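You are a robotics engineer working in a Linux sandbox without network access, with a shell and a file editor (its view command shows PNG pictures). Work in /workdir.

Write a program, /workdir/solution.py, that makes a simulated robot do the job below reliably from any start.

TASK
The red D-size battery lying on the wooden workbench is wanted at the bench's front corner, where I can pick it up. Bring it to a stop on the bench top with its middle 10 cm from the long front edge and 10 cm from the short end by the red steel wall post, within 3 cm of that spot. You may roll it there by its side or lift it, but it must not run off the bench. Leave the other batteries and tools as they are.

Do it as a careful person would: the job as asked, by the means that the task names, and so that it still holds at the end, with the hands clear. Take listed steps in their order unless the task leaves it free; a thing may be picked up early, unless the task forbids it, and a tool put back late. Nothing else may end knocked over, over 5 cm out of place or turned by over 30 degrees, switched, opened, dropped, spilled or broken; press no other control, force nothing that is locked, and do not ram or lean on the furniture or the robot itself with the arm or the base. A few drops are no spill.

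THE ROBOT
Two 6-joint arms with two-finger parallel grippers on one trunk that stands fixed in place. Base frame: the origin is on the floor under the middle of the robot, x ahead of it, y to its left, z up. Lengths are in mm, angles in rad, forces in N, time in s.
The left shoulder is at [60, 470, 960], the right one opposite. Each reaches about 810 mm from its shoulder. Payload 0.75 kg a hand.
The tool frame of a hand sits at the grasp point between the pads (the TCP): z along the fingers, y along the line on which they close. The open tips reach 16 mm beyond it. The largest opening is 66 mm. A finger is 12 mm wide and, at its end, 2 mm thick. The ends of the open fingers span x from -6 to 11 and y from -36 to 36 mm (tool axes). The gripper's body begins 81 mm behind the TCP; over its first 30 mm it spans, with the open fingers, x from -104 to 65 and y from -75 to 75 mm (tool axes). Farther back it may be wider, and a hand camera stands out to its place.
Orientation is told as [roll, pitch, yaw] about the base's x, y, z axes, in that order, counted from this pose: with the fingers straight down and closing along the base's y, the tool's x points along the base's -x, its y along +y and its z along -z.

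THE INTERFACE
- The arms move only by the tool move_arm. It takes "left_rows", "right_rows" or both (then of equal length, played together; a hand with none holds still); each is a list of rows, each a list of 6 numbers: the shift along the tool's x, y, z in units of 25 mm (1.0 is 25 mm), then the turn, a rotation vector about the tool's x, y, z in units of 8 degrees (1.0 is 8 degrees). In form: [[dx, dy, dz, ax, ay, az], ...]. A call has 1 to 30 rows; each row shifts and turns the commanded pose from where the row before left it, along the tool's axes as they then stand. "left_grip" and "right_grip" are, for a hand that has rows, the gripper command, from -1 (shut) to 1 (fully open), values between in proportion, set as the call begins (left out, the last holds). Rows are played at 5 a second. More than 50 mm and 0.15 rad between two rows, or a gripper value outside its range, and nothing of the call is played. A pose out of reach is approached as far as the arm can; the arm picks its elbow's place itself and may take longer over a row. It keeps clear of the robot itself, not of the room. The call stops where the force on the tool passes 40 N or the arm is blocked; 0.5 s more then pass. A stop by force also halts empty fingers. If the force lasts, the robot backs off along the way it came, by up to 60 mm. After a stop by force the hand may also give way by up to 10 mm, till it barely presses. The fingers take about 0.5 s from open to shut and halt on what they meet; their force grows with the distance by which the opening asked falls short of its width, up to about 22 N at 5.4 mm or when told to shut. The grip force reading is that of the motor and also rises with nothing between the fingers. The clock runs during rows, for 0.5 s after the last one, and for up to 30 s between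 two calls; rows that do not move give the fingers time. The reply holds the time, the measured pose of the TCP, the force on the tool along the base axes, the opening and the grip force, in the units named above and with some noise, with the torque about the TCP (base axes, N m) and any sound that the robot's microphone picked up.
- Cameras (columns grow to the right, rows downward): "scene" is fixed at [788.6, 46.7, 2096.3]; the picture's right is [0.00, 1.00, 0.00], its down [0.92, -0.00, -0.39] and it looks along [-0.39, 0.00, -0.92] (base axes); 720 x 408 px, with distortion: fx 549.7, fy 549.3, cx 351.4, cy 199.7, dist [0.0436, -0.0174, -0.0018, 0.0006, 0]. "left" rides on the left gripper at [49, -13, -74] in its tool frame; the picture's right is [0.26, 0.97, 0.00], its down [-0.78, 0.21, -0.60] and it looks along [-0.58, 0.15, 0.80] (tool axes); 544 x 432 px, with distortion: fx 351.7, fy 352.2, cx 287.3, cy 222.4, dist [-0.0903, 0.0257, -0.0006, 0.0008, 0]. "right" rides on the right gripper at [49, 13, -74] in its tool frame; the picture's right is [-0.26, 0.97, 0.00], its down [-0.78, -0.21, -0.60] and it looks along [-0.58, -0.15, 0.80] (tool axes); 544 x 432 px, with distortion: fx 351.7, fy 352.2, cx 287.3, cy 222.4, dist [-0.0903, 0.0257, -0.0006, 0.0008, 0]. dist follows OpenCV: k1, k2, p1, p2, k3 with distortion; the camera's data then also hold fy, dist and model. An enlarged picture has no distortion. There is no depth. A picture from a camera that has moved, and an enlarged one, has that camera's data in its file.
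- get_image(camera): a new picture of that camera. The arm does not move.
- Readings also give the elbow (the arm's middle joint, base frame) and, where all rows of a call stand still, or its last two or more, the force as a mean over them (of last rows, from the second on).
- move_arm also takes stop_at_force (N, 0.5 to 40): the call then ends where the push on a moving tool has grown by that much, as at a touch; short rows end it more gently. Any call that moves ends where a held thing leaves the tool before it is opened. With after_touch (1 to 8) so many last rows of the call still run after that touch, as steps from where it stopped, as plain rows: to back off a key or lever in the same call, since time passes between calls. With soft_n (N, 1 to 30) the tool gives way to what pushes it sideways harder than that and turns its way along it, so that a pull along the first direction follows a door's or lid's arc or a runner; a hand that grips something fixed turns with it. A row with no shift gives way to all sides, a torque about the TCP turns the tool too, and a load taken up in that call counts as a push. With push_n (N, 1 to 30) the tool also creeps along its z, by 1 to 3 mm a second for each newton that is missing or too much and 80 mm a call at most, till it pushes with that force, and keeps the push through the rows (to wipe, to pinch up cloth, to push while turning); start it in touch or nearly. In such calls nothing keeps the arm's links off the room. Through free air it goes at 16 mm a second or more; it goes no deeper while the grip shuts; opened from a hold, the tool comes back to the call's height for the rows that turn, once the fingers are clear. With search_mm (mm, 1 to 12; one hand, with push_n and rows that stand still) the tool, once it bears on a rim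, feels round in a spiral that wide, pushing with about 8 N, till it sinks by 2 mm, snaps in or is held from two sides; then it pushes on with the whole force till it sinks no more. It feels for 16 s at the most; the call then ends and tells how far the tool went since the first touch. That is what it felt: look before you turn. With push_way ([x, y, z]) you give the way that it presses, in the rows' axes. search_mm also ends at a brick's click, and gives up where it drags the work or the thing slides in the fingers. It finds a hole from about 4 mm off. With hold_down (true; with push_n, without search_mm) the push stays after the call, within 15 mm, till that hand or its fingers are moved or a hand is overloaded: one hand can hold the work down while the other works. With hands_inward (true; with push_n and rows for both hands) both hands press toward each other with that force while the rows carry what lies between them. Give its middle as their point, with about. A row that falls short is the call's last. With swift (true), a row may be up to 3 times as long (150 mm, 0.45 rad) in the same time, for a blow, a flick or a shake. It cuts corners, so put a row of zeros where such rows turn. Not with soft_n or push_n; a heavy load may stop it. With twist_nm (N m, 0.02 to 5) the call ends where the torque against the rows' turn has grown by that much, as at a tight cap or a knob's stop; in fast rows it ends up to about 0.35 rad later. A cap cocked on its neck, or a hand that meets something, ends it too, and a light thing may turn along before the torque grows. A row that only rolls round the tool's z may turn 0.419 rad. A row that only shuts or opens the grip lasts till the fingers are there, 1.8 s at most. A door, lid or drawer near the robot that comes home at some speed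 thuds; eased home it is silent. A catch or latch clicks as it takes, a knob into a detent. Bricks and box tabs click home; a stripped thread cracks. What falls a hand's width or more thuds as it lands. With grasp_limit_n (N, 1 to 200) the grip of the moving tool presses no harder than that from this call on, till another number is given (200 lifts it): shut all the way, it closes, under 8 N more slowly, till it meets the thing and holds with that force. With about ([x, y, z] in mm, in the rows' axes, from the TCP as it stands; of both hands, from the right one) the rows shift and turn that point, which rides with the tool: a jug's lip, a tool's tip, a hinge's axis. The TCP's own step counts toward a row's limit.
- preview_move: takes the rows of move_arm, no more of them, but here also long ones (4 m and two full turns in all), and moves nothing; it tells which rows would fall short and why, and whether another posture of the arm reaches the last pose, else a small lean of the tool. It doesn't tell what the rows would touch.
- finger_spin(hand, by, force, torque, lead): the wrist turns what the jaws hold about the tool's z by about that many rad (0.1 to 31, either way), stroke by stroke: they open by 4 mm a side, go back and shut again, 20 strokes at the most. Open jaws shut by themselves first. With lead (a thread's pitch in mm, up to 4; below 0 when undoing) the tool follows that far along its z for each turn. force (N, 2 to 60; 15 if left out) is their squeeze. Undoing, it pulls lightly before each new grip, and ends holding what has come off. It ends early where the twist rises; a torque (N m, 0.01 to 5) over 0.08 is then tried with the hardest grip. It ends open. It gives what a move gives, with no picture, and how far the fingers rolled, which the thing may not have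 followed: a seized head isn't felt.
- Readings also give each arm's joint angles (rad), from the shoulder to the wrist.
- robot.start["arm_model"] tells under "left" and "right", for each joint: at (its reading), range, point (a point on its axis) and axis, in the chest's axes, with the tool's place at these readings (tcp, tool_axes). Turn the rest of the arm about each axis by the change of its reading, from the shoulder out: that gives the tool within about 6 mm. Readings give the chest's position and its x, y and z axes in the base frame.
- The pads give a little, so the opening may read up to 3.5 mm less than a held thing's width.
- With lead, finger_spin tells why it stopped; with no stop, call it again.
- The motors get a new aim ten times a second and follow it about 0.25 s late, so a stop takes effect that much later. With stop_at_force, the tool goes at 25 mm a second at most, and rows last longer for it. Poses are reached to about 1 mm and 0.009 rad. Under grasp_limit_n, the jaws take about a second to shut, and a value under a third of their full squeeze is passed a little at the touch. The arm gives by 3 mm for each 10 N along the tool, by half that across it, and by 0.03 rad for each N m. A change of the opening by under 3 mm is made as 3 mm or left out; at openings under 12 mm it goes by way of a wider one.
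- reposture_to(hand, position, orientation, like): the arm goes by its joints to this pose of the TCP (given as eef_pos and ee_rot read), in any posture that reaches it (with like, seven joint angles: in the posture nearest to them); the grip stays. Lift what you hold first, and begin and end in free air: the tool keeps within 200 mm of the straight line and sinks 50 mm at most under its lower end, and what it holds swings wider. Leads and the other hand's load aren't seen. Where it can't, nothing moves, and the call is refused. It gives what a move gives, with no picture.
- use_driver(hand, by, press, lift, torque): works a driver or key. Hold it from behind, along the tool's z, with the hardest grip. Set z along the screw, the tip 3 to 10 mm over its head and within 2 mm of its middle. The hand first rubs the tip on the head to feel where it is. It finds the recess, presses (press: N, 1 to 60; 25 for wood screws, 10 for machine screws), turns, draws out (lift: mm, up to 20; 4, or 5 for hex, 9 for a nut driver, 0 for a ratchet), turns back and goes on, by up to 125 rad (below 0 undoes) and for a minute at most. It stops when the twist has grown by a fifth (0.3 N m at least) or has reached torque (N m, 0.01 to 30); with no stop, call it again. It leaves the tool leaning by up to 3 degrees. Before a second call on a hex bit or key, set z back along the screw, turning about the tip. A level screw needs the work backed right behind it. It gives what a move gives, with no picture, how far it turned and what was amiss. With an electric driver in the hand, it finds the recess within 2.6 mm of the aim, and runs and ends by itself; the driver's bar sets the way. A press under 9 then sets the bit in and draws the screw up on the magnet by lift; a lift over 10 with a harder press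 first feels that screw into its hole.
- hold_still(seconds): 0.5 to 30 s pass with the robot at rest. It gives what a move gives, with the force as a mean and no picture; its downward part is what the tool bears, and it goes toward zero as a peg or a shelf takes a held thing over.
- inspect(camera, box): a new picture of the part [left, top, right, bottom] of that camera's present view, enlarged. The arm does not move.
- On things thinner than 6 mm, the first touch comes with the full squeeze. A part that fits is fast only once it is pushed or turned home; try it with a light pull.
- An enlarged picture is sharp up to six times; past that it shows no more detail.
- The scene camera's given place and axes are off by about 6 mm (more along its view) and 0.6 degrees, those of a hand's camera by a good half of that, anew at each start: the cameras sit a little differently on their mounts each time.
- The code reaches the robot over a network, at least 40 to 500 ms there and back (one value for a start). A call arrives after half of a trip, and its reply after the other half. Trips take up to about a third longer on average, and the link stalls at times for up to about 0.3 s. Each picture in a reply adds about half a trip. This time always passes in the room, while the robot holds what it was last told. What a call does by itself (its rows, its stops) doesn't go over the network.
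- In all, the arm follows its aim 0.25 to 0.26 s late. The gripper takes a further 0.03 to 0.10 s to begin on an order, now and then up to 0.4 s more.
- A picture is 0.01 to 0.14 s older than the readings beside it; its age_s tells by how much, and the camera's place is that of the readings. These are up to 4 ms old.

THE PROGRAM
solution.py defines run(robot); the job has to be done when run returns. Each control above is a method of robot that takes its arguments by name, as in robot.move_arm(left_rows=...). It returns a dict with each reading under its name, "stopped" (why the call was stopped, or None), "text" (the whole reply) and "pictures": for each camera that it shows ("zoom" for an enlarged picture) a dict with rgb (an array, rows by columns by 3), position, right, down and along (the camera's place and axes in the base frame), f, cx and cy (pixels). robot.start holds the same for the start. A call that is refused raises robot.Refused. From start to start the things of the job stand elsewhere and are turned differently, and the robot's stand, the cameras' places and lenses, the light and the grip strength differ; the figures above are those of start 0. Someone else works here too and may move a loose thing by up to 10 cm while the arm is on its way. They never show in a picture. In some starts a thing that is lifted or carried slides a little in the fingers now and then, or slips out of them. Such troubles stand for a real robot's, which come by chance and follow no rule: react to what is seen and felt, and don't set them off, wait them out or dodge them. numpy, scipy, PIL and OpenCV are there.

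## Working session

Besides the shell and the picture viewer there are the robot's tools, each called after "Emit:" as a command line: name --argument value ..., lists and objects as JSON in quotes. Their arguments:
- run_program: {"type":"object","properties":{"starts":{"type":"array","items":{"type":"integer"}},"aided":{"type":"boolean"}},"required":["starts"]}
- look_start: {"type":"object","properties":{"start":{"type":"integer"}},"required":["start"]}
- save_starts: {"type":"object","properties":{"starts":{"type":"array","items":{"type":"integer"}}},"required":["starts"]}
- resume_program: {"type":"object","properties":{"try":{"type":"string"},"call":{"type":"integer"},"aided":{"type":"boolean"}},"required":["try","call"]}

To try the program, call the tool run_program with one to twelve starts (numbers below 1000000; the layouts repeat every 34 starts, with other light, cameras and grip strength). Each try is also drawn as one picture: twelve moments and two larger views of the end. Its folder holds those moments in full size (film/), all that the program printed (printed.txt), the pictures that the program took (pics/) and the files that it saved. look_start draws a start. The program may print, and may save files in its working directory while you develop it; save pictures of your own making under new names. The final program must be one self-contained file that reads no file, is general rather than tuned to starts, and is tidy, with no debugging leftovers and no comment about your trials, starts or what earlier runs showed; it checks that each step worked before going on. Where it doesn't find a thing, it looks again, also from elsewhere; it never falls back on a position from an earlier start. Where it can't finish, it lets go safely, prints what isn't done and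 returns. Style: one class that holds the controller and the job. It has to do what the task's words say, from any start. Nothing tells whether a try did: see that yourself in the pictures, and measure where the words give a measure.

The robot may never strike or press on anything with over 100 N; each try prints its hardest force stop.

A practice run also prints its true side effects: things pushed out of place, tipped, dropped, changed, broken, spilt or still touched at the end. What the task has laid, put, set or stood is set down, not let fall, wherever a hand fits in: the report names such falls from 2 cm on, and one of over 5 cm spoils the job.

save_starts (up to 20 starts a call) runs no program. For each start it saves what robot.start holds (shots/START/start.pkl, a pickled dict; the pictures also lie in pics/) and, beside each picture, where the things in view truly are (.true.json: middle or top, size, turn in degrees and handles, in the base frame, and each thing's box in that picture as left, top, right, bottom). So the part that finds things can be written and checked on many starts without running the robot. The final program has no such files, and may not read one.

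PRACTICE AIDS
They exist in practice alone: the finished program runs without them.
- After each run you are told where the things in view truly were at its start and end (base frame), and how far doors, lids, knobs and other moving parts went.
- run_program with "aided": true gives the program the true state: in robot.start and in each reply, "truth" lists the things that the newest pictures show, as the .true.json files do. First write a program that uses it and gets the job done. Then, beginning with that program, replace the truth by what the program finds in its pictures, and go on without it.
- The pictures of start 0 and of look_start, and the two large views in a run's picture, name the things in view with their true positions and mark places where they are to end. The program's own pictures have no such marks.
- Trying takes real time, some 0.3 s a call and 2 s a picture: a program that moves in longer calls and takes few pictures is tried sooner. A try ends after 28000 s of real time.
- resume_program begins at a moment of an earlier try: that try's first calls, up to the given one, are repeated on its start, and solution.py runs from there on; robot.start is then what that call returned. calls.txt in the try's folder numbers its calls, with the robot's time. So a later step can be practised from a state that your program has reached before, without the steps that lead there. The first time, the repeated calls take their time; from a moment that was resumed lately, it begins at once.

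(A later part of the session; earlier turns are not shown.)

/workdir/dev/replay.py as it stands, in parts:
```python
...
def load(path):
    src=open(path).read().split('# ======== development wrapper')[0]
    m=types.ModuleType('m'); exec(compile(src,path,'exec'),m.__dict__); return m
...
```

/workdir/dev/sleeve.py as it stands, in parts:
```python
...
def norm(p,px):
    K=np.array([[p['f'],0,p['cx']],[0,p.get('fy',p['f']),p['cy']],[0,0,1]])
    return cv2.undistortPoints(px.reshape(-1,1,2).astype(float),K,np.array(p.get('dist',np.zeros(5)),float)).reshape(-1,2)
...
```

Emit:
run_program --starts '[102,103,104,105,106,107,108,109,110,111,112,113]'

```text
start 102: the program ran to its end; ended at 227 s after 97 calls; force stops 0; side effects: none; picture: runs/024_start102/film.png
truly, at the start (base frame, mm): d-size battery middle [568.0, 152.0, 946.0], turned -88.0 degrees
truly, at the end (base frame, mm): d-size battery middle [409.0, -51.0, 947.0], turned -89.0 degrees; main bench top top [1167.0, -389.0, 930.0], turned -135.0 degrees
truly, parts that move: battery tester minus contact slides from 0 (shut) to 8 (open) mm: -0 at the start, -0 to -0 on the way, -0 at the end; battery tester test button slides from 0 (shut) to 4 (open) mm: -0 at the start, -0 to -0 on the way, -0 at the end; left nail slides from 0 (shut) to 26 (open) mm: 0 at the start, 0 to 0 on the way, 0 at the end; middle nail slides from 0 (shut) to 26 (open) mm: 0 at the start, 0 to 0 on the way, 0 at the end
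Done: the battery rests 2 mm from the spot; the hands are clear.

start 103: the program ran to its end; ended at 209 s after 86 calls; force stops 0; side effects: none; picture: runs/024_start103/film.png
truly, at the start (base frame, mm): d-size battery middle [493.0, 69.0, 946.0], turned 73.0 degrees; battery tester minus contact middle [529.0, -10.0, 957.0], slid to -0.0 (shut 0.0, open 8.0); battery tester middle [572.0, -22.0, 948.0], turned -45.0 degrees; battery tester test button middle [630.0, -37.0, 967.0], slid to -0.0 (shut 0.0, open 4.0); d-size battery middle [626.0, 173.0, 950.0], turned -45.0 degrees
truly, at the end (base frame, mm): d-size battery middle [371.0, -86.0, 946.0], turned 87.0 degrees
truly, parts that move: battery tester minus contact slides from 0 (shut) to 8 (open) mm: -0 at the start, -0 to -0 on the way, -0 at the end; battery tester test button slides from 0 (shut) to 4 (open) mm: -0 at the start, -0 to -0 on the way, -0 at the end; left nail slides from 0 (shut) to 26 (open) mm: 0 at the start, 0 to 0 on the way, 0 at the end; middle nail slides from 0 (shut) to 26 (open) mm: 0 at the start, 0 to 0 on the way, 0 at the end
Done: the battery rests 1 mm from the spot; the hands are clear.

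start 104: the program ran to its end; ended at 119 s after 59 calls; force stops 0; side effects: none; picture: runs/024_start104/film.png
truly, at the start (base frame, mm): d-size battery middle [409.0, 265.0, 946.0], turned 63.0 degrees; battery tester minus contact middle [431.0, 353.0, 957.0], slid to -0.0 (shut 0.0, open 8.0); battery tester middle [470.0, 375.0, 948.0], turned 0.0 degrees; d-size battery middle [370.0, 551.0, 950.0], turned 0.0 degrees; battery tester test button middle [522.0, 405.0, 967.0], slid to -0.0 (shut 0.0, open 4.0); d-size battery middle [370.0, 606.0, 950.0], turned 0.0 degrees; battery tray middle [408.0, 583.0, 937.0], turned -90.0 degrees; d-size battery middle [445.0, 606.0, 950.0], turned 0.0 degrees; left nail middle [660.0, 520.0, 1001.0], slid to 0.0 (shut 0.0, open 26.0)
truly, at the end (base frame, mm): d-size battery middle [369.0, 204.0, 946.0], turned 63.0 degrees; battery tester minus contact middle [431.0, 353.0, 957.0], slid to -0.0 (shut 0.0, open 8.0); battery tester middle [470.0, 375.0, 948.0], turned 0.0 degrees; d-size battery middle [370.0, 551.0, 950.0], turned 0.0 degrees; battery tester test button middle [522.0, 405.0, 967.0], slid to -0.0 (shut 0.0, open 4.0); d-size battery middle [370.0, 606.0, 950.0], turned 0.0 degrees; battery tray middle [408.0, 583.0, 937.0], turned -90.0 degrees
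truly, parts that move: battery tester minus contact slides from 0 (shut) to 8 (open) mm: -0 at the start, -0 to -0 on the way, -0 at the end; battery tester test button slides from 0 (shut) to 4 (open) mm: -0 at the start, -0 to -0 on the way, -0 at the end; left nail slides from 0 (shut) to 26 (open) mm: 0 at the start, 0 to 0 on the way, 0 at the end
Done: the battery rests 3 mm from the spot; the hands are clear.

start 105: the program ran to its end; ended at 201 s after 83 calls; force stops 0; side effects: none; picture: runs/024_start105/film.png
truly, at the start (base frame, mm): d-size battery middle [501.0, 105.0, 946.0], turned 91.0 degrees; battery tester minus contact middle [545.0, 6.0, 957.0], slid to -0.0 (shut 0.0, open 8.0); battery tester middle [588.0, -6.0, 948.0], turned -45.0 degrees; battery tester test button middle [646.0, -21.0, 967.0], slid to -0.0 (shut 0.0, open 4.0)
truly, at the end (base frame, mm): d-size battery middle [373.0, -85.0, 946.0], turned 120.0 degrees
truly, parts that move: battery tester minus contact slides from 0 (shut) to 8 (open) mm: -0 at the start, -0 to -0 on the way, -0 at the end; battery tester test button slides from 0 (shut) to 4 (open) mm: -0 at the start, -0 to -0 on the way, -0 at the end; left nail slides from 0 (shut) to 26 (open) mm: 0 at the start, 0 to 0 on the way, 0 at the end; middle nail slides from 0 (shut) to 26 (open) mm: 0 at the start, 0 to 0 on the way, 0 at the end
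Done: the battery rests 1 mm from the spot; the hands are clear.

start 106: the program ran to its end; ended at 115 s after 58 calls; force stops 0; side effects: none; picture: runs/024_start106/film.png
truly, at the start (base frame, mm): d-size battery middle [413.0, 272.0, 946.0], turned -23.0 degrees; battery tester minus contact middle [481.0, 346.0, 957.0], slid to -0.0 (shut 0.0, open 8.0); battery tester middle [520.0, 368.0, 948.0], turned 0.0 degrees; d-size battery middle [420.0, 544.0, 950.0], turned 0.0 degrees; battery tester test button middle [572.0, 398.0, 967.0], slid to -0.0 (shut 0.0, open 4.0); d-size battery middle [420.0, 599.0, 950.0], turned 0.0 degrees; battery tray middle [458.0, 576.0, 937.0], turned -90.0 degrees; d-size battery middle [495.0, 599.0, 950.0], turned 0.0 degrees
truly, at the end (base frame, mm): d-size battery middle [425.0, 207.0, 946.0], turned -24.0 degrees; battery tester minus contact middle [481.0, 346.0, 957.0], slid to -0.0 (shut 0.0, open 8.0); battery tester middle [520.0, 368.0, 948.0], turned 0.0 degrees; battery tester test button middle [572.0, 398.0, 967.0], slid to -0.0 (shut 0.0, open 4.0); battery tray middle [458.0, 576.0, 937.0], turned -90.0 degrees; d-size battery middle [495.0, 599.0, 950.0], turned 0.0 degrees
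truly, parts that move: battery tester minus contact slides from 0 (shut) to 8 (open) mm: -0 at the start, -0 to -0 on the way, -0 at the end; battery tester test button slides from 0 (shut) to 4 (open) mm: -0 at the start, -0 to -0 on the way, -0 at the end; left nail slides from 0 (shut) to 26 (open) mm: 0 at the start, 0 to 0 on the way, 0 at the end
Done: the battery rests 5 mm from the spot; the hands are clear.

start 107: the program ran to its end; ended at 141 s after 65 calls; force stops 0; side effects: none; picture: runs/024_start107/film.png
truly, at the start (base frame, mm): d-size battery middle [478.0, -56.0, 946.0], turned -130.0 degrees; battery tester minus contact middle [600.0, -10.0, 957.0], slid to -0.0 (shut 0.0, open 8.0); battery tester middle [643.0, -22.0, 948.0], turned -45.0 degrees; battery tester test button middle [701.0, -37.0, 967.0], slid to -0.0 (shut 0.0, open 4.0)
truly, at the end (base frame, mm): d-size battery middle [408.0, -117.0, 946.0], turned -130.0 degrees; main bench top top [1167.0, -460.0, 930.0], turned -135.0 degrees
truly, parts that move: battery tester minus contact slides from 0 (shut) to 8 (open) mm: -0 at the start, -0 to -0 on the way, -0 at the end; battery tester test button slides from 0 (shut) to 4 (open) mm: -0 at the start, -0 to -0 on the way, -0 at the end; left nail slides from 0 (shut) to 26 (open) mm: 0 at the start, 0 to 0 on the way, 0 at the end; middle nail slides from 0 (shut) to 26 (open) mm: 0 at the start, 0 to 0 on the way, 0 at the end
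Done: the battery rests 2 mm from the spot; the hands are clear.

start 108: the program ran to its end; ended at 203 s after 87 calls; force stops 0; side effects: none; picture: runs/024_start108/film.png
truly, at the start (base frame, mm): d-size battery middle [427.0, 24.0, 946.0], turned 154.0 degrees; battery tester minus contact middle [541.0, 2.0, 957.0], slid to -0.0 (shut 0.0, open 8.0); battery tester middle [584.0, -10.0, 948.0], turned -45.0 degrees; battery tester test button middle [642.0, -25.0, 967.0], slid to -0.0 (shut 0.0, open 4.0); d-size battery middle [638.0, 185.0, 950.0], turned -45.0 degrees; d-size battery middle [677.0, 224.0, 950.0], turned -45.0 degrees
truly, at the end (base frame, mm): d-size battery middle [370.0, -90.0, 946.0], turned 124.0 degrees
truly, parts that move: battery tester minus contact slides from 0 (shut) to 8 (open) mm: -0 at the start, -0 to -0 on the way, -0 at the end; battery tester test button slides from 0 (shut) to 4 (open) mm: -0 at the start, -0 to -0 on the way, -0 at the end; left nail slides from 0 (shut) to 26 (open) mm: 0 at the start, 0 to 0 on the way, 0 at the end
Done: the battery rests 4 mm from the spot; the hands are clear.

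start 109: the program ran to its end; ended at 146 s after 73 calls; force stops 0; side effects: none; picture: runs/024_start109/film.png
truly, at the start (base frame, mm): d-size battery middle [470.0, -21.0, 946.0], turned 91.0 degrees; battery tester minus contact middle [554.0, 15.0, 957.0], slid to -0.0 (shut 0.0, open 8.0); battery tester middle [597.0, 3.0, 948.0], turned -45.0 degrees; battery tester test button middle [655.0, -13.0, 967.0], slid to -0.0 (shut 0.0, open 4.0); d-size battery middle [651.0, 197.0, 950.0], turned -45.0 degrees
truly, at the end (base frame, mm): d-size battery middle [408.0, -51.0, 946.0], turned 93.0 degrees
truly, parts that move: battery tester minus contact slides from 0 (shut) to 8 (open) mm: -0 at the start, -0 to -0 on the way, -0 at the end; battery tester test button slides from 0 (shut) to 4 (open) mm: -0 at the start, -0 to -0 on the way, -0 at the end; left nail slides from 0 (shut) to 26 (open) mm: 0 at the start, 0 to 0 on the way, 0 at the end; middle nail slides from 0 (shut) to 26 (open) mm: 0 at the start, 0 to 0 on the way, 0 at the end
Done: the battery rests 1 mm from the spot; the hands are clear.

start 110: the program ran to its end; ended at 134 s after 64 calls; force stops 0; side effects: none; picture: runs/024_start110/film.png
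truly, at the start (base frame, mm): d-size battery middle [491.0, -42.0, 946.0], turned 79.0 degrees; battery tester minus contact middle [599.0, -11.0, 957.0], slid to -0.0 (shut 0.0, open 8.0); battery tester middle [642.0, -23.0, 948.0], turned -45.0 degrees
truly, at the end (base frame, mm): d-size battery middle [407.0, -121.0, 946.0], turned 77.0 degrees
truly, parts that move: battery tester minus contact slides from 0 (shut) to 8 (open) mm: -0 at the start, -0 to -0 on the way, -0 at the end; battery tester test button slides from 0 (shut) to 4 (open) mm: -0 at the start, -0 to -0 on the way, -0 at the end; left nail slides from 0 (shut) to 26 (open) mm: 0 at the start, 0 to 0 on the way, 0 at the end; middle nail slides from 0 (shut) to 26 (open) mm: 0 at the start, 0 to 0 on the way, 0 at the end
Done: the battery rests 1 mm from the spot; the hands are clear.

start 111: the program ran to its end; ended at 138 s after 60 calls; force stops 0; side effects: none; picture: runs/024_start111/film.png
truly, at the start (base frame, mm): d-size battery middle [345.0, 308.0, 946.0], turned -144.0 degrees; battery tester minus contact middle [432.0, 448.0, 957.0], slid to -0.0 (shut 0.0, open 8.0); battery tester middle [471.0, 470.0, 948.0], turned 0.0 degrees; d-size battery middle [371.0, 646.0, 950.0], turned 0.0 degrees; battery tester test button middle [523.0, 500.0, 967.0], slid to -0.0 (shut 0.0, open 4.0); d-size battery middle [371.0, 701.0, 950.0], turned 0.0 degrees; battery tray middle [409.0, 678.0, 937.0], turned -90.0 degrees; d-size battery middle [446.0, 701.0, 950.0], turned 0.0 degrees; left nail middle [610.0, 520.0, 1001.0], slid to 0.0 (shut 0.0, open 26.0); middle nail middle [680.0, 520.0, 1001.0], slid to 0.0 (shut 0.0, open 26.0); nailing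 block middle [680.0, 520.0, 962.0], turned 0.0 degrees; flat battery tub middle [411.0, 835.0, 955.0], turned -90.0 degrees
truly, at the end (base frame, mm): d-size battery middle [326.0, 200.0, 946.0], turned -144.0 degrees; battery tester minus contact middle [432.0, 448.0, 957.0], slid to -0.0 (shut 0.0, open 8.0); battery tester middle [471.0, 470.0, 948.0], turned 0.0 degrees; battery tester test button middle [523.0, 500.0, 967.0], slid to -0.0 (shut 0.0, open 4.0); d-size battery middle [371.0, 646.0, 950.0], turned 0.0 degrees
truly, parts that move: battery tester minus contact slides from 0 (shut) to 8 (open) mm: -0 at the start, -0 to -0 on the way, -0 at the end; battery tester test button slides from 0 (shut) to 4 (open) mm: -0 at the start, -0 to -0 on the way, -0 at the end; left nail slides from 0 (shut) to 26 (open) mm: 0 at the start, 0 to 0 on the way, 0 at the end; middle nail slides from 0 (shut) to 26 (open) mm: 0 at the start, 0 to 0 on the way, 0 at the end
Done: the battery rests 5 mm from the spot; the hands are clear.

start 112: the program ran to its end; ended at 215 s after 96 calls; force stops 0; side effects: none; picture: runs/024_start112/film.png
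truly, at the start (base frame, mm): d-size battery middle [438.0, 34.0, 946.0], turned -56.0 degrees; battery tester minus contact middle [519.0, -20.0, 957.0], slid to -0.0 (shut 0.0, open 8.0); battery tester middle [562.0, -32.0, 948.0], turned -45.0 degrees; d-size battery middle [616.0, 163.0, 950.0], turned -45.0 degrees; battery tester test button middle [620.0, -47.0, 967.0], slid to -0.0 (shut 0.0, open 4.0); d-size battery middle [655.0, 202.0, 950.0], turned -45.0 degrees; battery tray middle [665.0, 159.0, 937.0], turned -135.0 degrees
truly, at the end (base frame, mm): d-size battery middle [372.0, -88.0, 946.0], turned -57.0 degrees; main bench top top [1131.0, -424.0, 930.0], turned -135.0 degrees
truly, parts that move: battery tester minus contact slides from 0 (shut) to 8 (open) mm: -0 at the start, -0 to -0 on the way, -0 at the end; battery tester test button slides from 0 (shut) to 4 (open) mm: -0 at the start, -0 to -0 on the way, -0 at the end; left nail slides from 0 (shut) to 26 (open) mm: 0 at the start, 0 to 0 on the way, 0 at the end; middle nail slides from 0 (shut) to 26 (open) mm: 0 at the start, 0 to 0 on the way, 0 at the end
Done: the battery rests 1 mm from the spot; the hands are clear.

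start 113: the program ran to its end; ended at 223 s after 93 calls; force stops 0; side effects: none; picture: runs/024_start113/film.png
truly, at the start (base frame, mm): d-size battery middle [542.0, -9.0, 946.0], turned -55.0 degrees; battery tester minus contact middle [622.0, 12.0, 957.0], slid to -0.0 (shut 0.0, open 8.0); battery tester middle [665.0, 0.0, 948.0], turned -45.0 degrees
truly, at the end (base frame, mm): d-size battery middle [438.0, -88.0, 946.0], turned -81.0 degrees; main bench top top [1202.0, -424.0, 930.0], turned -135.0 degrees
truly, parts that move: battery tester minus contact slides from 0 (shut) to 8 (open) mm: -0 at the start, -0 to -0 on the way, -0 at the end; battery tester test button slides from 0 (shut) to 4 (open) mm: -0 at the start, -0 to -0 on the way, -0 at the end; left nail slides from 0 (shut) to 26 (open) mm: 0 at the start, 0 to 0 on the way, 0 at the end; middle nail slides from 0 (shut) to 26 (open) mm: 0 at the start, 0 to 0 on the way, 0 at the end; right nail slides from 0 (shut) to 26 (open) mm: 0 at the start, 0 to 0 on the way, 0 at the end
Done: the battery rests 4 mm from the spot; the hands are clear.
```

```bash
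cd /workdir; python - <<'P'
import pickle,numpy as np,json,glob
C=pickle.load(open('dev/corners.pkl','rb'))
GO=np.array([(403,-49),(368,-85),(403,-120),(438,-155),(438,-85),(474,-120),(370,200),(420,200),(320,200)],float)
G={}
for i in range(34):
    T={}
    for f in glob.glob(f'shots/{i}/pics/*.true.json'):
        d=json.load(open(f)); d=d if isinstance(d,list) else d.get('things',d)
        for t in d: T.setdefault(t['name'],t)
    for f in glob.glob(f'runs/*_start{i}/log.pkl')+glob.glob(f'runs/*_start{i+34}/log.pkl'):
        try:
            for n,k,r in pickle.load(open(f,'rb')):
                for t in r.get('truth',[]): T.setdefault(t['name'],t)
        except ValueError: pass
    c,a,_,_=C[i]; R=np.array([[np.cos(a),-np.sin(a)],[np.sin(a),np.cos(a)]]); corner=None
    for k,uv in (('nailing block',(460,420)),('left nail',(390,420)),('main bench top',(880,400))):
        if k in T and corner is None: corner=np.array(T[k].get('centre',T[k].get('top')))[:2]-R@uv
    g=GO[np.argmin(np.linalg.norm(GO-(c+R@[100,100]),axis=1)+1000*((GO[:,1]>150)!=(a==0)))]
    G[i]=(g if corner is None else corner+R@[100,100])
    print(i,g,None if corner is None else (corner+R@[100,100]).round(),end=' | ')
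pickle.dump(G,open('dev/goals.pkl','wb'))
print()
E={102:(409,-51),103:(371,-86),104:(369,204),105:(373,-85),106:(425,207),107:(408,-117),108:(370,-90),109:(408,-51),110:(407,-121),111:(326,200),112:(372,-88),113:(438,-88)}
for s,e in E.items(): print(s,G[s%34].round(),round(float(np.linalg.norm(G[s%34]-e)),1))
P
```

```text
0 [403. -49.] [403. -50.] | 1 [368. -85.] [368. -85.] | 2 [370. 200.] [370. 200.] | 3 [368. -85.] [368. -85.] | 4 [420. 200.] [420. 200.] | 5 [ 403. -120.] [ 403. -120.] | 6 [368. -85.] [368. -85.] | 7 [403. -49.] [403. -50.] | 8 [ 403. -120.] [ 403. -120.] | 9 [320. 200.] [320. 200.] | 10 [368. -85.] [368. -85.] | 11 [438. -85.] [438. -85.] | 12 [370. 200.] [370. 200.] | 13 [ 403. -120.] [ 403. -120.] | 14 [ 403. -120.] [ 403. -120.] | 15 [ 438. -155.] [ 438. -156.] | 16 [ 403. -120.] [ 403. -120.] | 17 [ 474. -120.] [ 474. -120.] | 18 [403. -49.] [403. -50.] | 19 [ 403. -120.] [ 403. -120.] | 20 [368. -85.] [368. -85.] | 21 [ 403. -120.] [ 403. -120.] | 22 [ 403. -120.] [ 403. -120.] | 23 [370. 200.] [370. 200.] | 24 [368. -85.] [368. -85.] | 25 [403. -49.] [403. -50.] | 26 [ 403. -120.] [ 403. -120.] | 27 [403. -49.] [403. -49.] | 28 [ 403. -120.] [ 403. -120.] | 29 [ 438. -155.] [ 438. -156.] | 30 [368. -85.] [368. -85.] | 31 [370. 200.] [370. 200.] | 32 [370. 200.] [370. 200.] | 33 [368. -85.] [368. -85.] | 
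102 [403. -50.] 6.0
103 [368. -85.] 3.1
104 [370. 200.] 4.1
105 [368. -85.] 4.8
106 [420. 200.] 8.6
107 [ 403. -120.] 5.5
108 [368. -85.] 5.6
109 [403. -50.] 5.0
110 [ 403. -120.] 4.0
111 [320. 200.] 6.0
112 [368. -85.] 5.0
113 [438. -85.] 3.3
```

View /workdir/runs/024_start102/film.png

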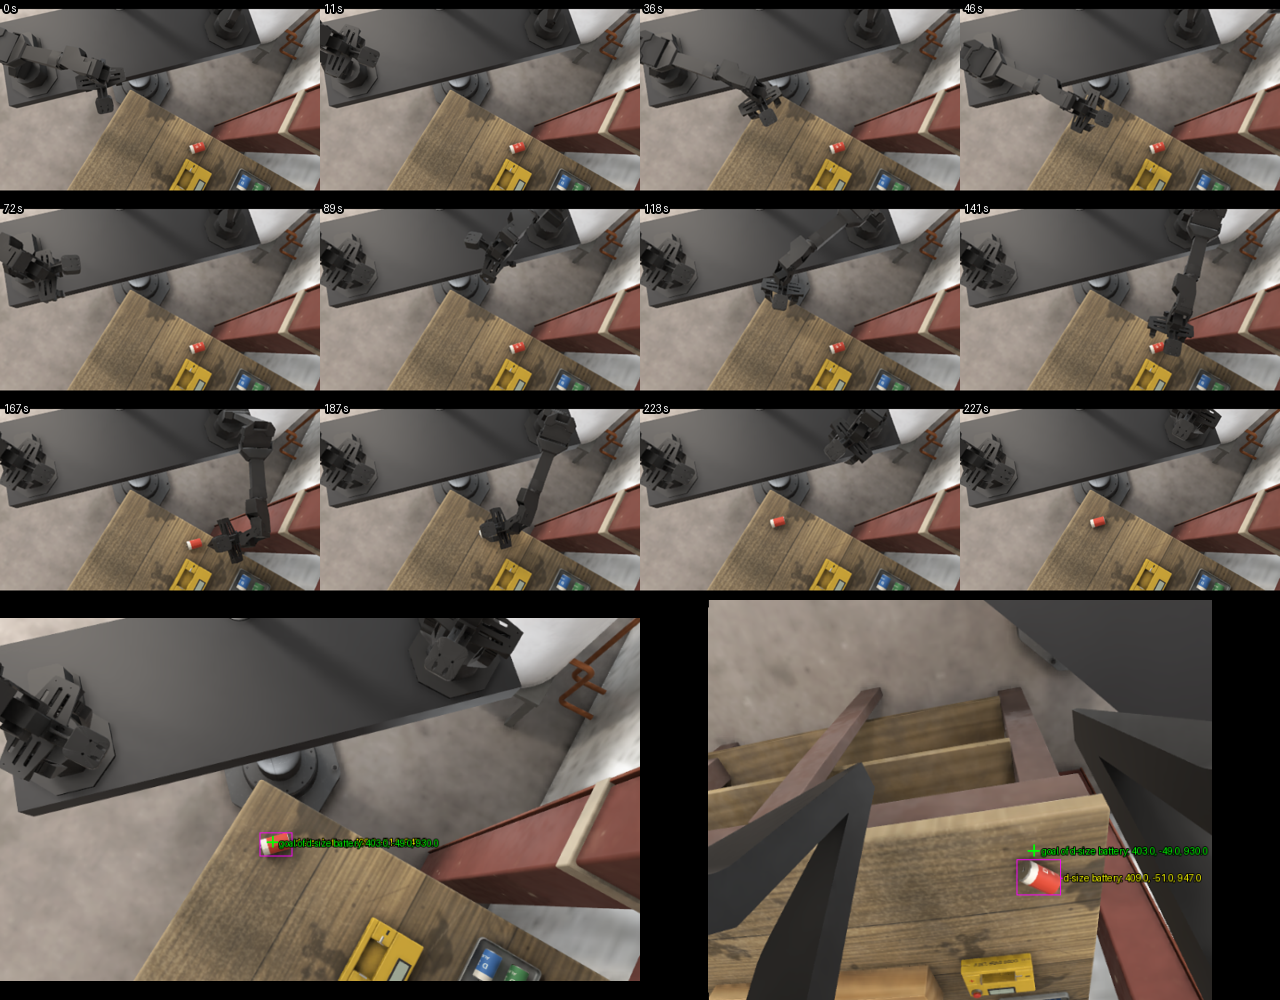

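View /workdir/runs/024_start111/film.png

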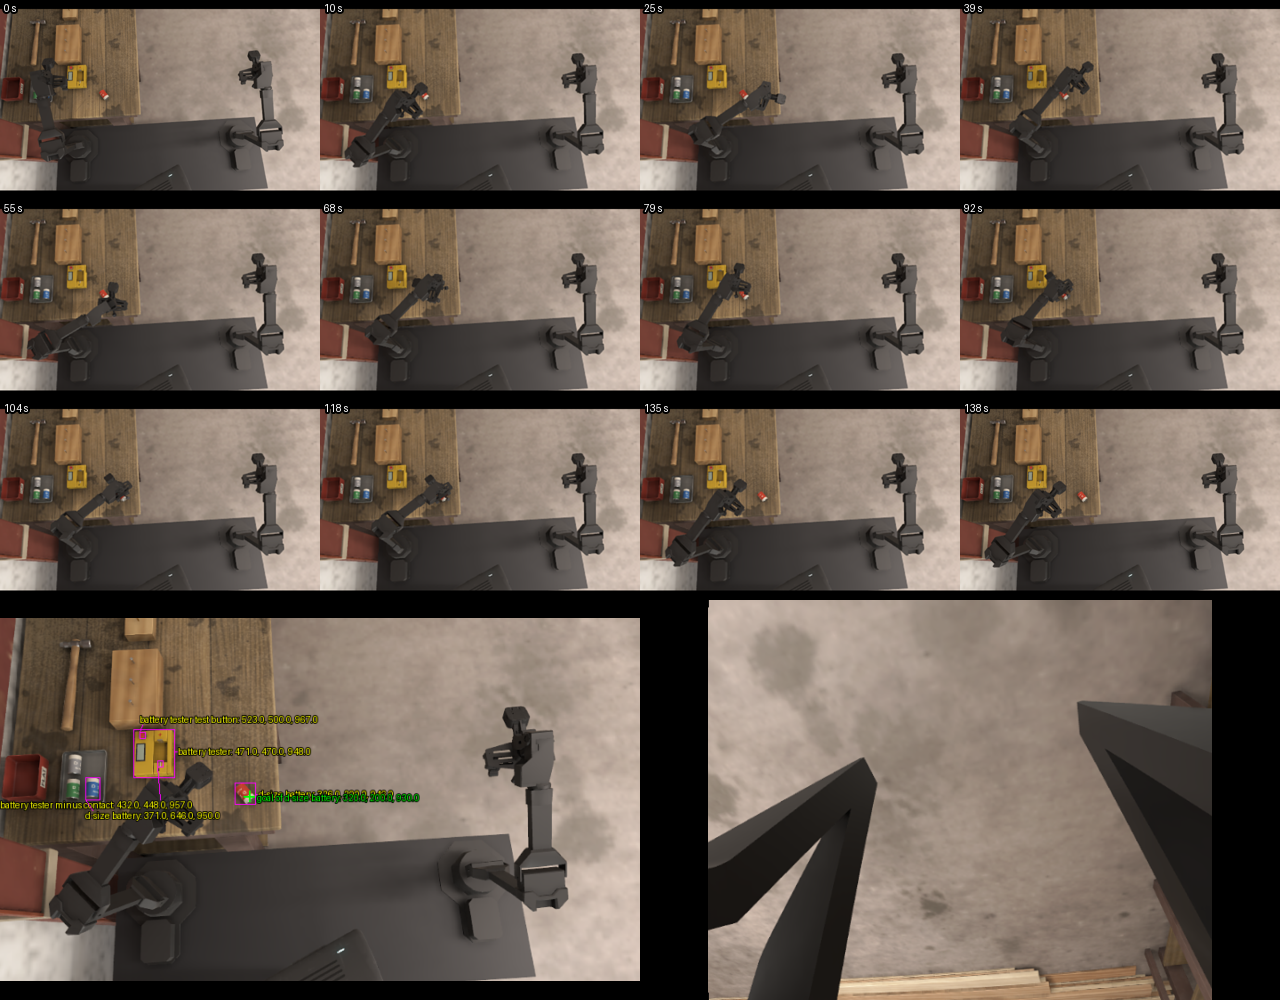

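Emit:
run_program --starts '[114,115,116,117,118,119,120,121,122,123,124]'

```text
start 114: the program ran to its end; ended at 121 s after 58 calls; force stops 0; side effects: none; picture: runs/025_start114/film.png
truly, at the start (base frame, mm): d-size battery middle [349.0, 333.0, 946.0], turned -39.0 degrees; battery tester minus contact middle [431.0, 356.0, 957.0], slid to -0.0 (shut 0.0, open 8.0); d-size battery middle [370.0, 554.0, 950.0], turned 0.0 degrees; battery tester middle [470.0, 378.0, 948.0], turned 0.0 degrees; battery tester test button middle [522.0, 408.0, 967.0], slid to -0.0 (shut 0.0, open 4.0); d-size battery middle [370.0, 609.0, 950.0], turned 0.0 degrees; battery tray middle [408.0, 586.0, 937.0], turned -90.0 degrees; d-size battery middle [445.0, 609.0, 950.0], turned 0.0 degrees; left nail middle [660.0, 520.0, 1001.0], slid to 0.0 (shut 0.0, open 26.0); flat battery tub middle [410.0, 743.0, 955.0], turned -90.0 degrees; middle nail middle [730.0, 520.0, 1001.0], slid to 0.0 (shut 0.0, open 26.0); nailing block middle [730.0, 520.0, 962.0], turned 0.0 degrees
truly, at the end (base frame, mm): d-size battery middle [375.0, 206.0, 946.0], turned -40.0 degrees; battery tester minus contact middle [431.0, 356.0, 957.0], slid to -0.0 (shut 0.0, open 8.0); battery tester middle [470.0, 378.0, 948.0], turned 0.0 degrees; battery tester test button middle [522.0, 408.0, 967.0], slid to -0.0 (shut 0.0, open 4.0); battery tray middle [408.0, 586.0, 937.0], turned -90.0 degrees; d-size battery middle [445.0, 609.0, 950.0], turned 0.0 degrees
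truly, parts that move: battery tester minus contact slides from 0 (shut) to 8 (open) mm: -0 at the start, -0 to -0 on the way, -0 at the end; battery tester test button slides from 0 (shut) to 4 (open) mm: -0 at the start, -0 to -0 on the way, -0 at the end; left nail slides from 0 (shut) to 26 (open) mm: 0 at the start, 0 to 0 on the way, 0 at the end; middle nail slides from 0 (shut) to 26 (open) mm: 0 at the start, 0 to 0 on the way, 0 at the end
Done: the battery rests 5 mm from the spot; the hands are clear.

start 115: the program ran to its end; ended at 136 s after 65 calls; force stops 0; side effects: none; picture: runs/025_start115/film.png
truly, at the start (base frame, mm): d-size battery middle [534.0, -81.0, 946.0], turned 3.0 degrees; battery tester minus contact middle [639.0, -5.0, 957.0], slid to -0.0 (shut 0.0, open 8.0); battery tester middle [682.0, -17.0, 948.0], turned -45.0 degrees
truly, at the end (base frame, mm): d-size battery middle [408.0, -120.0, 947.0], turned 3.0 degrees
truly, parts that move: battery tester minus contact slides from 0 (shut) to 8 (open) mm: -0 at the start, -0 to -0 on the way, -0 at the end; battery tester test button slides from 0 (shut) to 4 (open) mm: -0 at the start, -0 to -0 on the way, -0 at the end; left nail slides from 0 (shut) to 26 (open) mm: 0 at the start, 0 to 0 on the way, 0 at the end; right nail slides from 0 (shut) to 26 (open) mm: 0 at the start, 0 to 0 on the way, 0 at the end; middle nail slides from 0 (shut) to 26 (open) mm: 0 at the start, 0 to 0 on the way, 0 at the end
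Done: the battery rests 2 mm from the spot; the hands are clear.

start 116: the program ran to its end; ended at 200 s after 81 calls; force stops 0; side effects: none; picture: runs/025_start116/film.png
truly, at the start (base frame, mm): d-size battery middle [460.0, -51.0, 946.0], turned -49.0 degrees; main bench top top [1167.0, -459.0, 930.0], turned -135.0 degrees; battery tester minus contact middle [593.0, -17.0, 957.0], slid to -0.0 (shut 0.0, open 8.0); battery tester middle [636.0, -29.0, 948.0], turned -45.0 degrees; battery tester test button middle [694.0, -44.0, 967.0], slid to -0.0 (shut 0.0, open 4.0)
truly, at the end (base frame, mm): d-size battery middle [411.0, -118.0, 946.0], turned -49.0 degrees; main bench top top [1167.0, -459.0, 930.0], turned -135.0 degrees
truly, parts that move: battery tester minus contact slides from 0 (shut) to 8 (open) mm: -0 at the start, -0 to -0 on the way, -0 at the end; battery tester test button slides from 0 (shut) to 4 (open) mm: -0 at the start, -0 to -0 on the way, -0 at the end; left nail slides from 0 (shut) to 26 (open) mm: 0 at the start, 0 to 0 on the way, 0 at the end; middle nail slides from 0 (shut) to 26 (open) mm: 0 at the start, 0 to 0 on the way, 0 at the end
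Done: the battery rests 5 mm from the spot; the hands are clear.

start 117: the program ran to its end; ended at 286 s after 110 calls; force stops 0; side effects: none; picture: runs/025_start117/film.png
truly, at the start (base frame, mm): d-size battery middle [489.0, -75.0, 946.0], turned -70.0 degrees; battery tester minus contact middle [627.0, -54.0, 957.0], slid to -0.0 (shut 0.0, open 8.0); battery tester middle [670.0, -66.0, 948.0], turned -45.0 degrees
truly, at the end (base frame, mm): d-size battery middle [441.0, -159.0, 946.0], turned -71.0 degrees
truly, parts that move: battery tester minus contact slides from 0 (shut) to 8 (open) mm: -0 at the start, -0 to -0 on the way, -0 at the end; battery tester test button slides from 0 (shut) to 4 (open) mm: -0 at the start, -0 to -0 on the way, -0 at the end; left nail slides from 0 (shut) to 26 (open) mm: 0 at the start, 0 to 0 on the way, 0 at the end
Done: the battery rests 4 mm from the spot; the hands are clear.

start 118: the program ran to its end; ended at 191 s after 82 calls; force stops 0; side effects: none; picture: runs/025_start118/film.png
truly, at the start (base frame, mm): d-size battery middle [480.0, -67.0, 946.0], turned -32.0 degrees; battery tester minus contact middle [593.0, -17.0, 957.0], slid to -0.0 (shut 0.0, open 8.0); battery tester middle [636.0, -29.0, 948.0], turned -45.0 degrees; battery tester test button middle [694.0, -45.0, 967.0], slid to -0.0 (shut 0.0, open 4.0); d-size battery middle [690.0, 166.0, 950.0], turned -45.0 degrees
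truly, at the end (base frame, mm): d-size battery middle [406.0, -123.0, 946.0], turned -48.0 degrees; main bench top top [1167.0, -460.0, 930.0], turned -135.0 degrees
truly, parts that move: battery tester minus contact slides from 0 (shut) to 8 (open) mm: -0 at the start, -0 to -0 on the way, -0 at the end; battery tester test button slides from 0 (shut) to 4 (open) mm: -0 at the start, -0 to -0 on the way, -0 at the end; left nail slides from 0 (shut) to 26 (open) mm: 0 at the start, 0 to 0 on the way, 0 at the end; middle nail slides from 0 (shut) to 26 (open) mm: 0 at the start, 0 to 0 on the way, 0 at the end
Done: the battery rests 2 mm from the spot; the hands are clear.

start 119: the program ran to its end; ended at 136 s after 61 calls; force stops 0; side effects: none; picture: runs/025_start119/film.png
truly, at the start (base frame, mm): d-size battery middle [468.0, -28.0, 946.0], turned -158.0 degrees; battery tester minus contact middle [672.0, 32.0, 957.0], slid to -0.0 (shut 0.0, open 8.0)
truly, at the end (base frame, mm): d-size battery middle [480.0, -121.0, 946.0], turned -158.0 degrees; main bench top top [1237.0, -460.0, 930.0], turned -135.0 degrees
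truly, parts that move: battery tester minus contact slides from 0 (shut) to 8 (open) mm: -0 at the start, -0 to -0 on the way, -0 at the end; battery tester test button slides from 0 (shut) to 4 (open) mm: -0 at the start, -0 to -0 on the way, -0 at the end; left nail slides from 0 (shut) to 26 (open) mm: 0 at the start, 0 to 0 on the way, 0 at the end; middle nail slides from 0 (shut) to 26 (open) mm: 0 at the start, 0 to 0 on the way, 0 at the end
Done: the battery rests 1 mm from the spot; the hands are clear.

start 120: the program ran to its end; ended at 123 s after 59 calls; force stops 0; side effects: none; picture: runs/025_start120/film.png
truly, at the start (base frame, mm): d-size battery middle [464.0, 4.0, 946.0], turned -92.0 degrees; battery tester minus contact middle [646.0, 58.0, 957.0], slid to -0.0 (shut 0.0, open 8.0)
truly, at the end (base frame, mm): d-size battery middle [407.0, -52.0, 946.0], turned -88.0 degrees
truly, parts that move: battery tester minus contact slides from 0 (shut) to 8 (open) mm: -0 at the start, -0 to -0 on the way, -0 at the end; battery tester test button slides from 0 (shut) to 4 (open) mm: -0 at the start, -0 to -0 on the way, -0 at the end; left nail slides from 0 (shut) to 26 (open) mm: 0 at the start, 0 to 0 on the way, 0 at the end; middle nail slides from 0 (shut) to 26 (open) mm: 0 at the start, 0 to 0 on the way, 0 at the end
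Done: the battery rests 2 mm from the spot; the hands are clear.

start 121: the program ran to its end; ended at 155 s after 64 calls; force stops 0; side effects: none; picture: runs/025_start121/film.png
truly, at the start (base frame, mm): d-size battery middle [457.0, -45.0, 946.0], turned 44.0 degrees; battery tester minus contact middle [587.0, 47.0, 957.0], slid to -0.0 (shut 0.0, open 8.0); battery tester middle [629.0, 35.0, 948.0], turned -45.0 degrees; battery tester test button middle [687.0, 20.0, 967.0], slid to -0.0 (shut 0.0, open 4.0)
truly, at the end (base frame, mm): d-size battery middle [406.0, -120.0, 946.0], turned 43.0 degrees; main bench top top [1167.0, -460.0, 930.0], turned -135.0 degrees
truly, parts that move: battery tester minus contact slides from 0 (shut) to 8 (open) mm: -0 at the start, -0 to -0 on the way, -0 at the end; battery tester test button slides from 0 (shut) to 4 (open) mm: -0 at the start, -0 to -0 on the way, -0 at the end; left nail slides from 0 (shut) to 26 (open) mm: 0 at the start, 0 to 0 on the way, 0 at the end; middle nail slides from 0 (shut) to 26 (open) mm: 0 at the start, 0 to 0 on the way, 0 at the end
Done: the battery rests 1 mm from the spot; the hands are clear.

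start 122: the program ran to its end; ended at 136 s after 62 calls; force stops 0; side effects: none; picture: runs/025_start122/film.png
truly, at the start (base frame, mm): d-size battery middle [525.0, -8.0, 946.0], turned 45.0 degrees; battery tester minus contact middle [611.0, 23.0, 957.0], slid to -0.0 (shut 0.0, open 8.0); battery tester middle [653.0, 11.0, 948.0], turned -45.0 degrees
truly, at the end (base frame, mm): d-size battery middle [370.0, -87.0, 946.0], turned 47.0 degrees
truly, parts that move: battery tester minus contact slides from 0 (shut) to 8 (open) mm: -0 at the start, -0 to -0 on the way, -0 at the end; battery tester test button slides from 0 (shut) to 4 (open) mm: -0 at the start, -0 to -0 on the way, -0 at the end; left nail slides from 0 (shut) to 26 (open) mm: 0 at the start, 0 to 0 on the way, 0 at the end; middle nail slides from 0 (shut) to 26 (open) mm: 0 at the start, 0 to 0 on the way, 0 at the end
Done: the battery rests 2 mm from the spot; the hands are clear.

start 123: the program ran to its end; ended at 219 s after 87 calls; force stops 0; side effects: none; picture: runs/025_start123/film.png
truly, at the start (base frame, mm): d-size battery middle [548.0, 60.0, 946.0], turned 58.0 degrees; battery tester minus contact middle [598.0, -12.0, 957.0], slid to -0.0 (shut 0.0, open 8.0); battery tester middle [641.0, -24.0, 948.0], turned -45.0 degrees
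truly, at the end (base frame, mm): d-size battery middle [405.0, -122.0, 946.0], turned -54.0 degrees
truly, parts that move: battery tester minus contact slides from 0 (shut) to 8 (open) mm: -0 at the start, -0 to -0 on the way, -0 at the end; battery tester test button slides from 0 (shut) to 4 (open) mm: -0 at the start, -0 to -0 on the way, -0 at the end; left nail slides from 0 (shut) to 26 (open) mm: 0 at the start, 0 to 0 on the way, 0 at the end
Done: the battery rests 1 mm from the spot; the hands are clear.

start 124: the program ran to its end; ended at 231 s after 89 calls; force stops 0; side effects: none; picture: runs/025_start124/film.png
truly, at the start (base frame, mm): d-size battery middle [495.0, 10.0, 946.0], turned -38.0 degrees; battery tester minus contact middle [603.0, 31.0, 957.0], slid to -0.0 (shut 0.0, open 8.0)
truly, at the end (base frame, mm): d-size battery middle [406.0, -124.0, 946.0], turned -62.0 degrees; main bench top top [1167.0, -460.0, 930.0], turned -135.0 degrees
truly, parts that move: battery tester minus contact slides from 0 (shut) to 8 (open) mm: -0 at the start, -0 to -0 on the way, -0 at the end; battery tester test button slides from 0 (shut) to 4 (open) mm: -0 at the start, -0 to -0 on the way, -0 at the end; left nail slides from 0 (shut) to 26 (open) mm: 0 at the start, 0 to 0 on the way, 0 at the end; middle nail slides from 0 (shut) to 26 (open) mm: 0 at the start, 0 to 0 on the way, 0 at the end
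Done: the battery rests 3 mm from the spot; the hands are clear.
```

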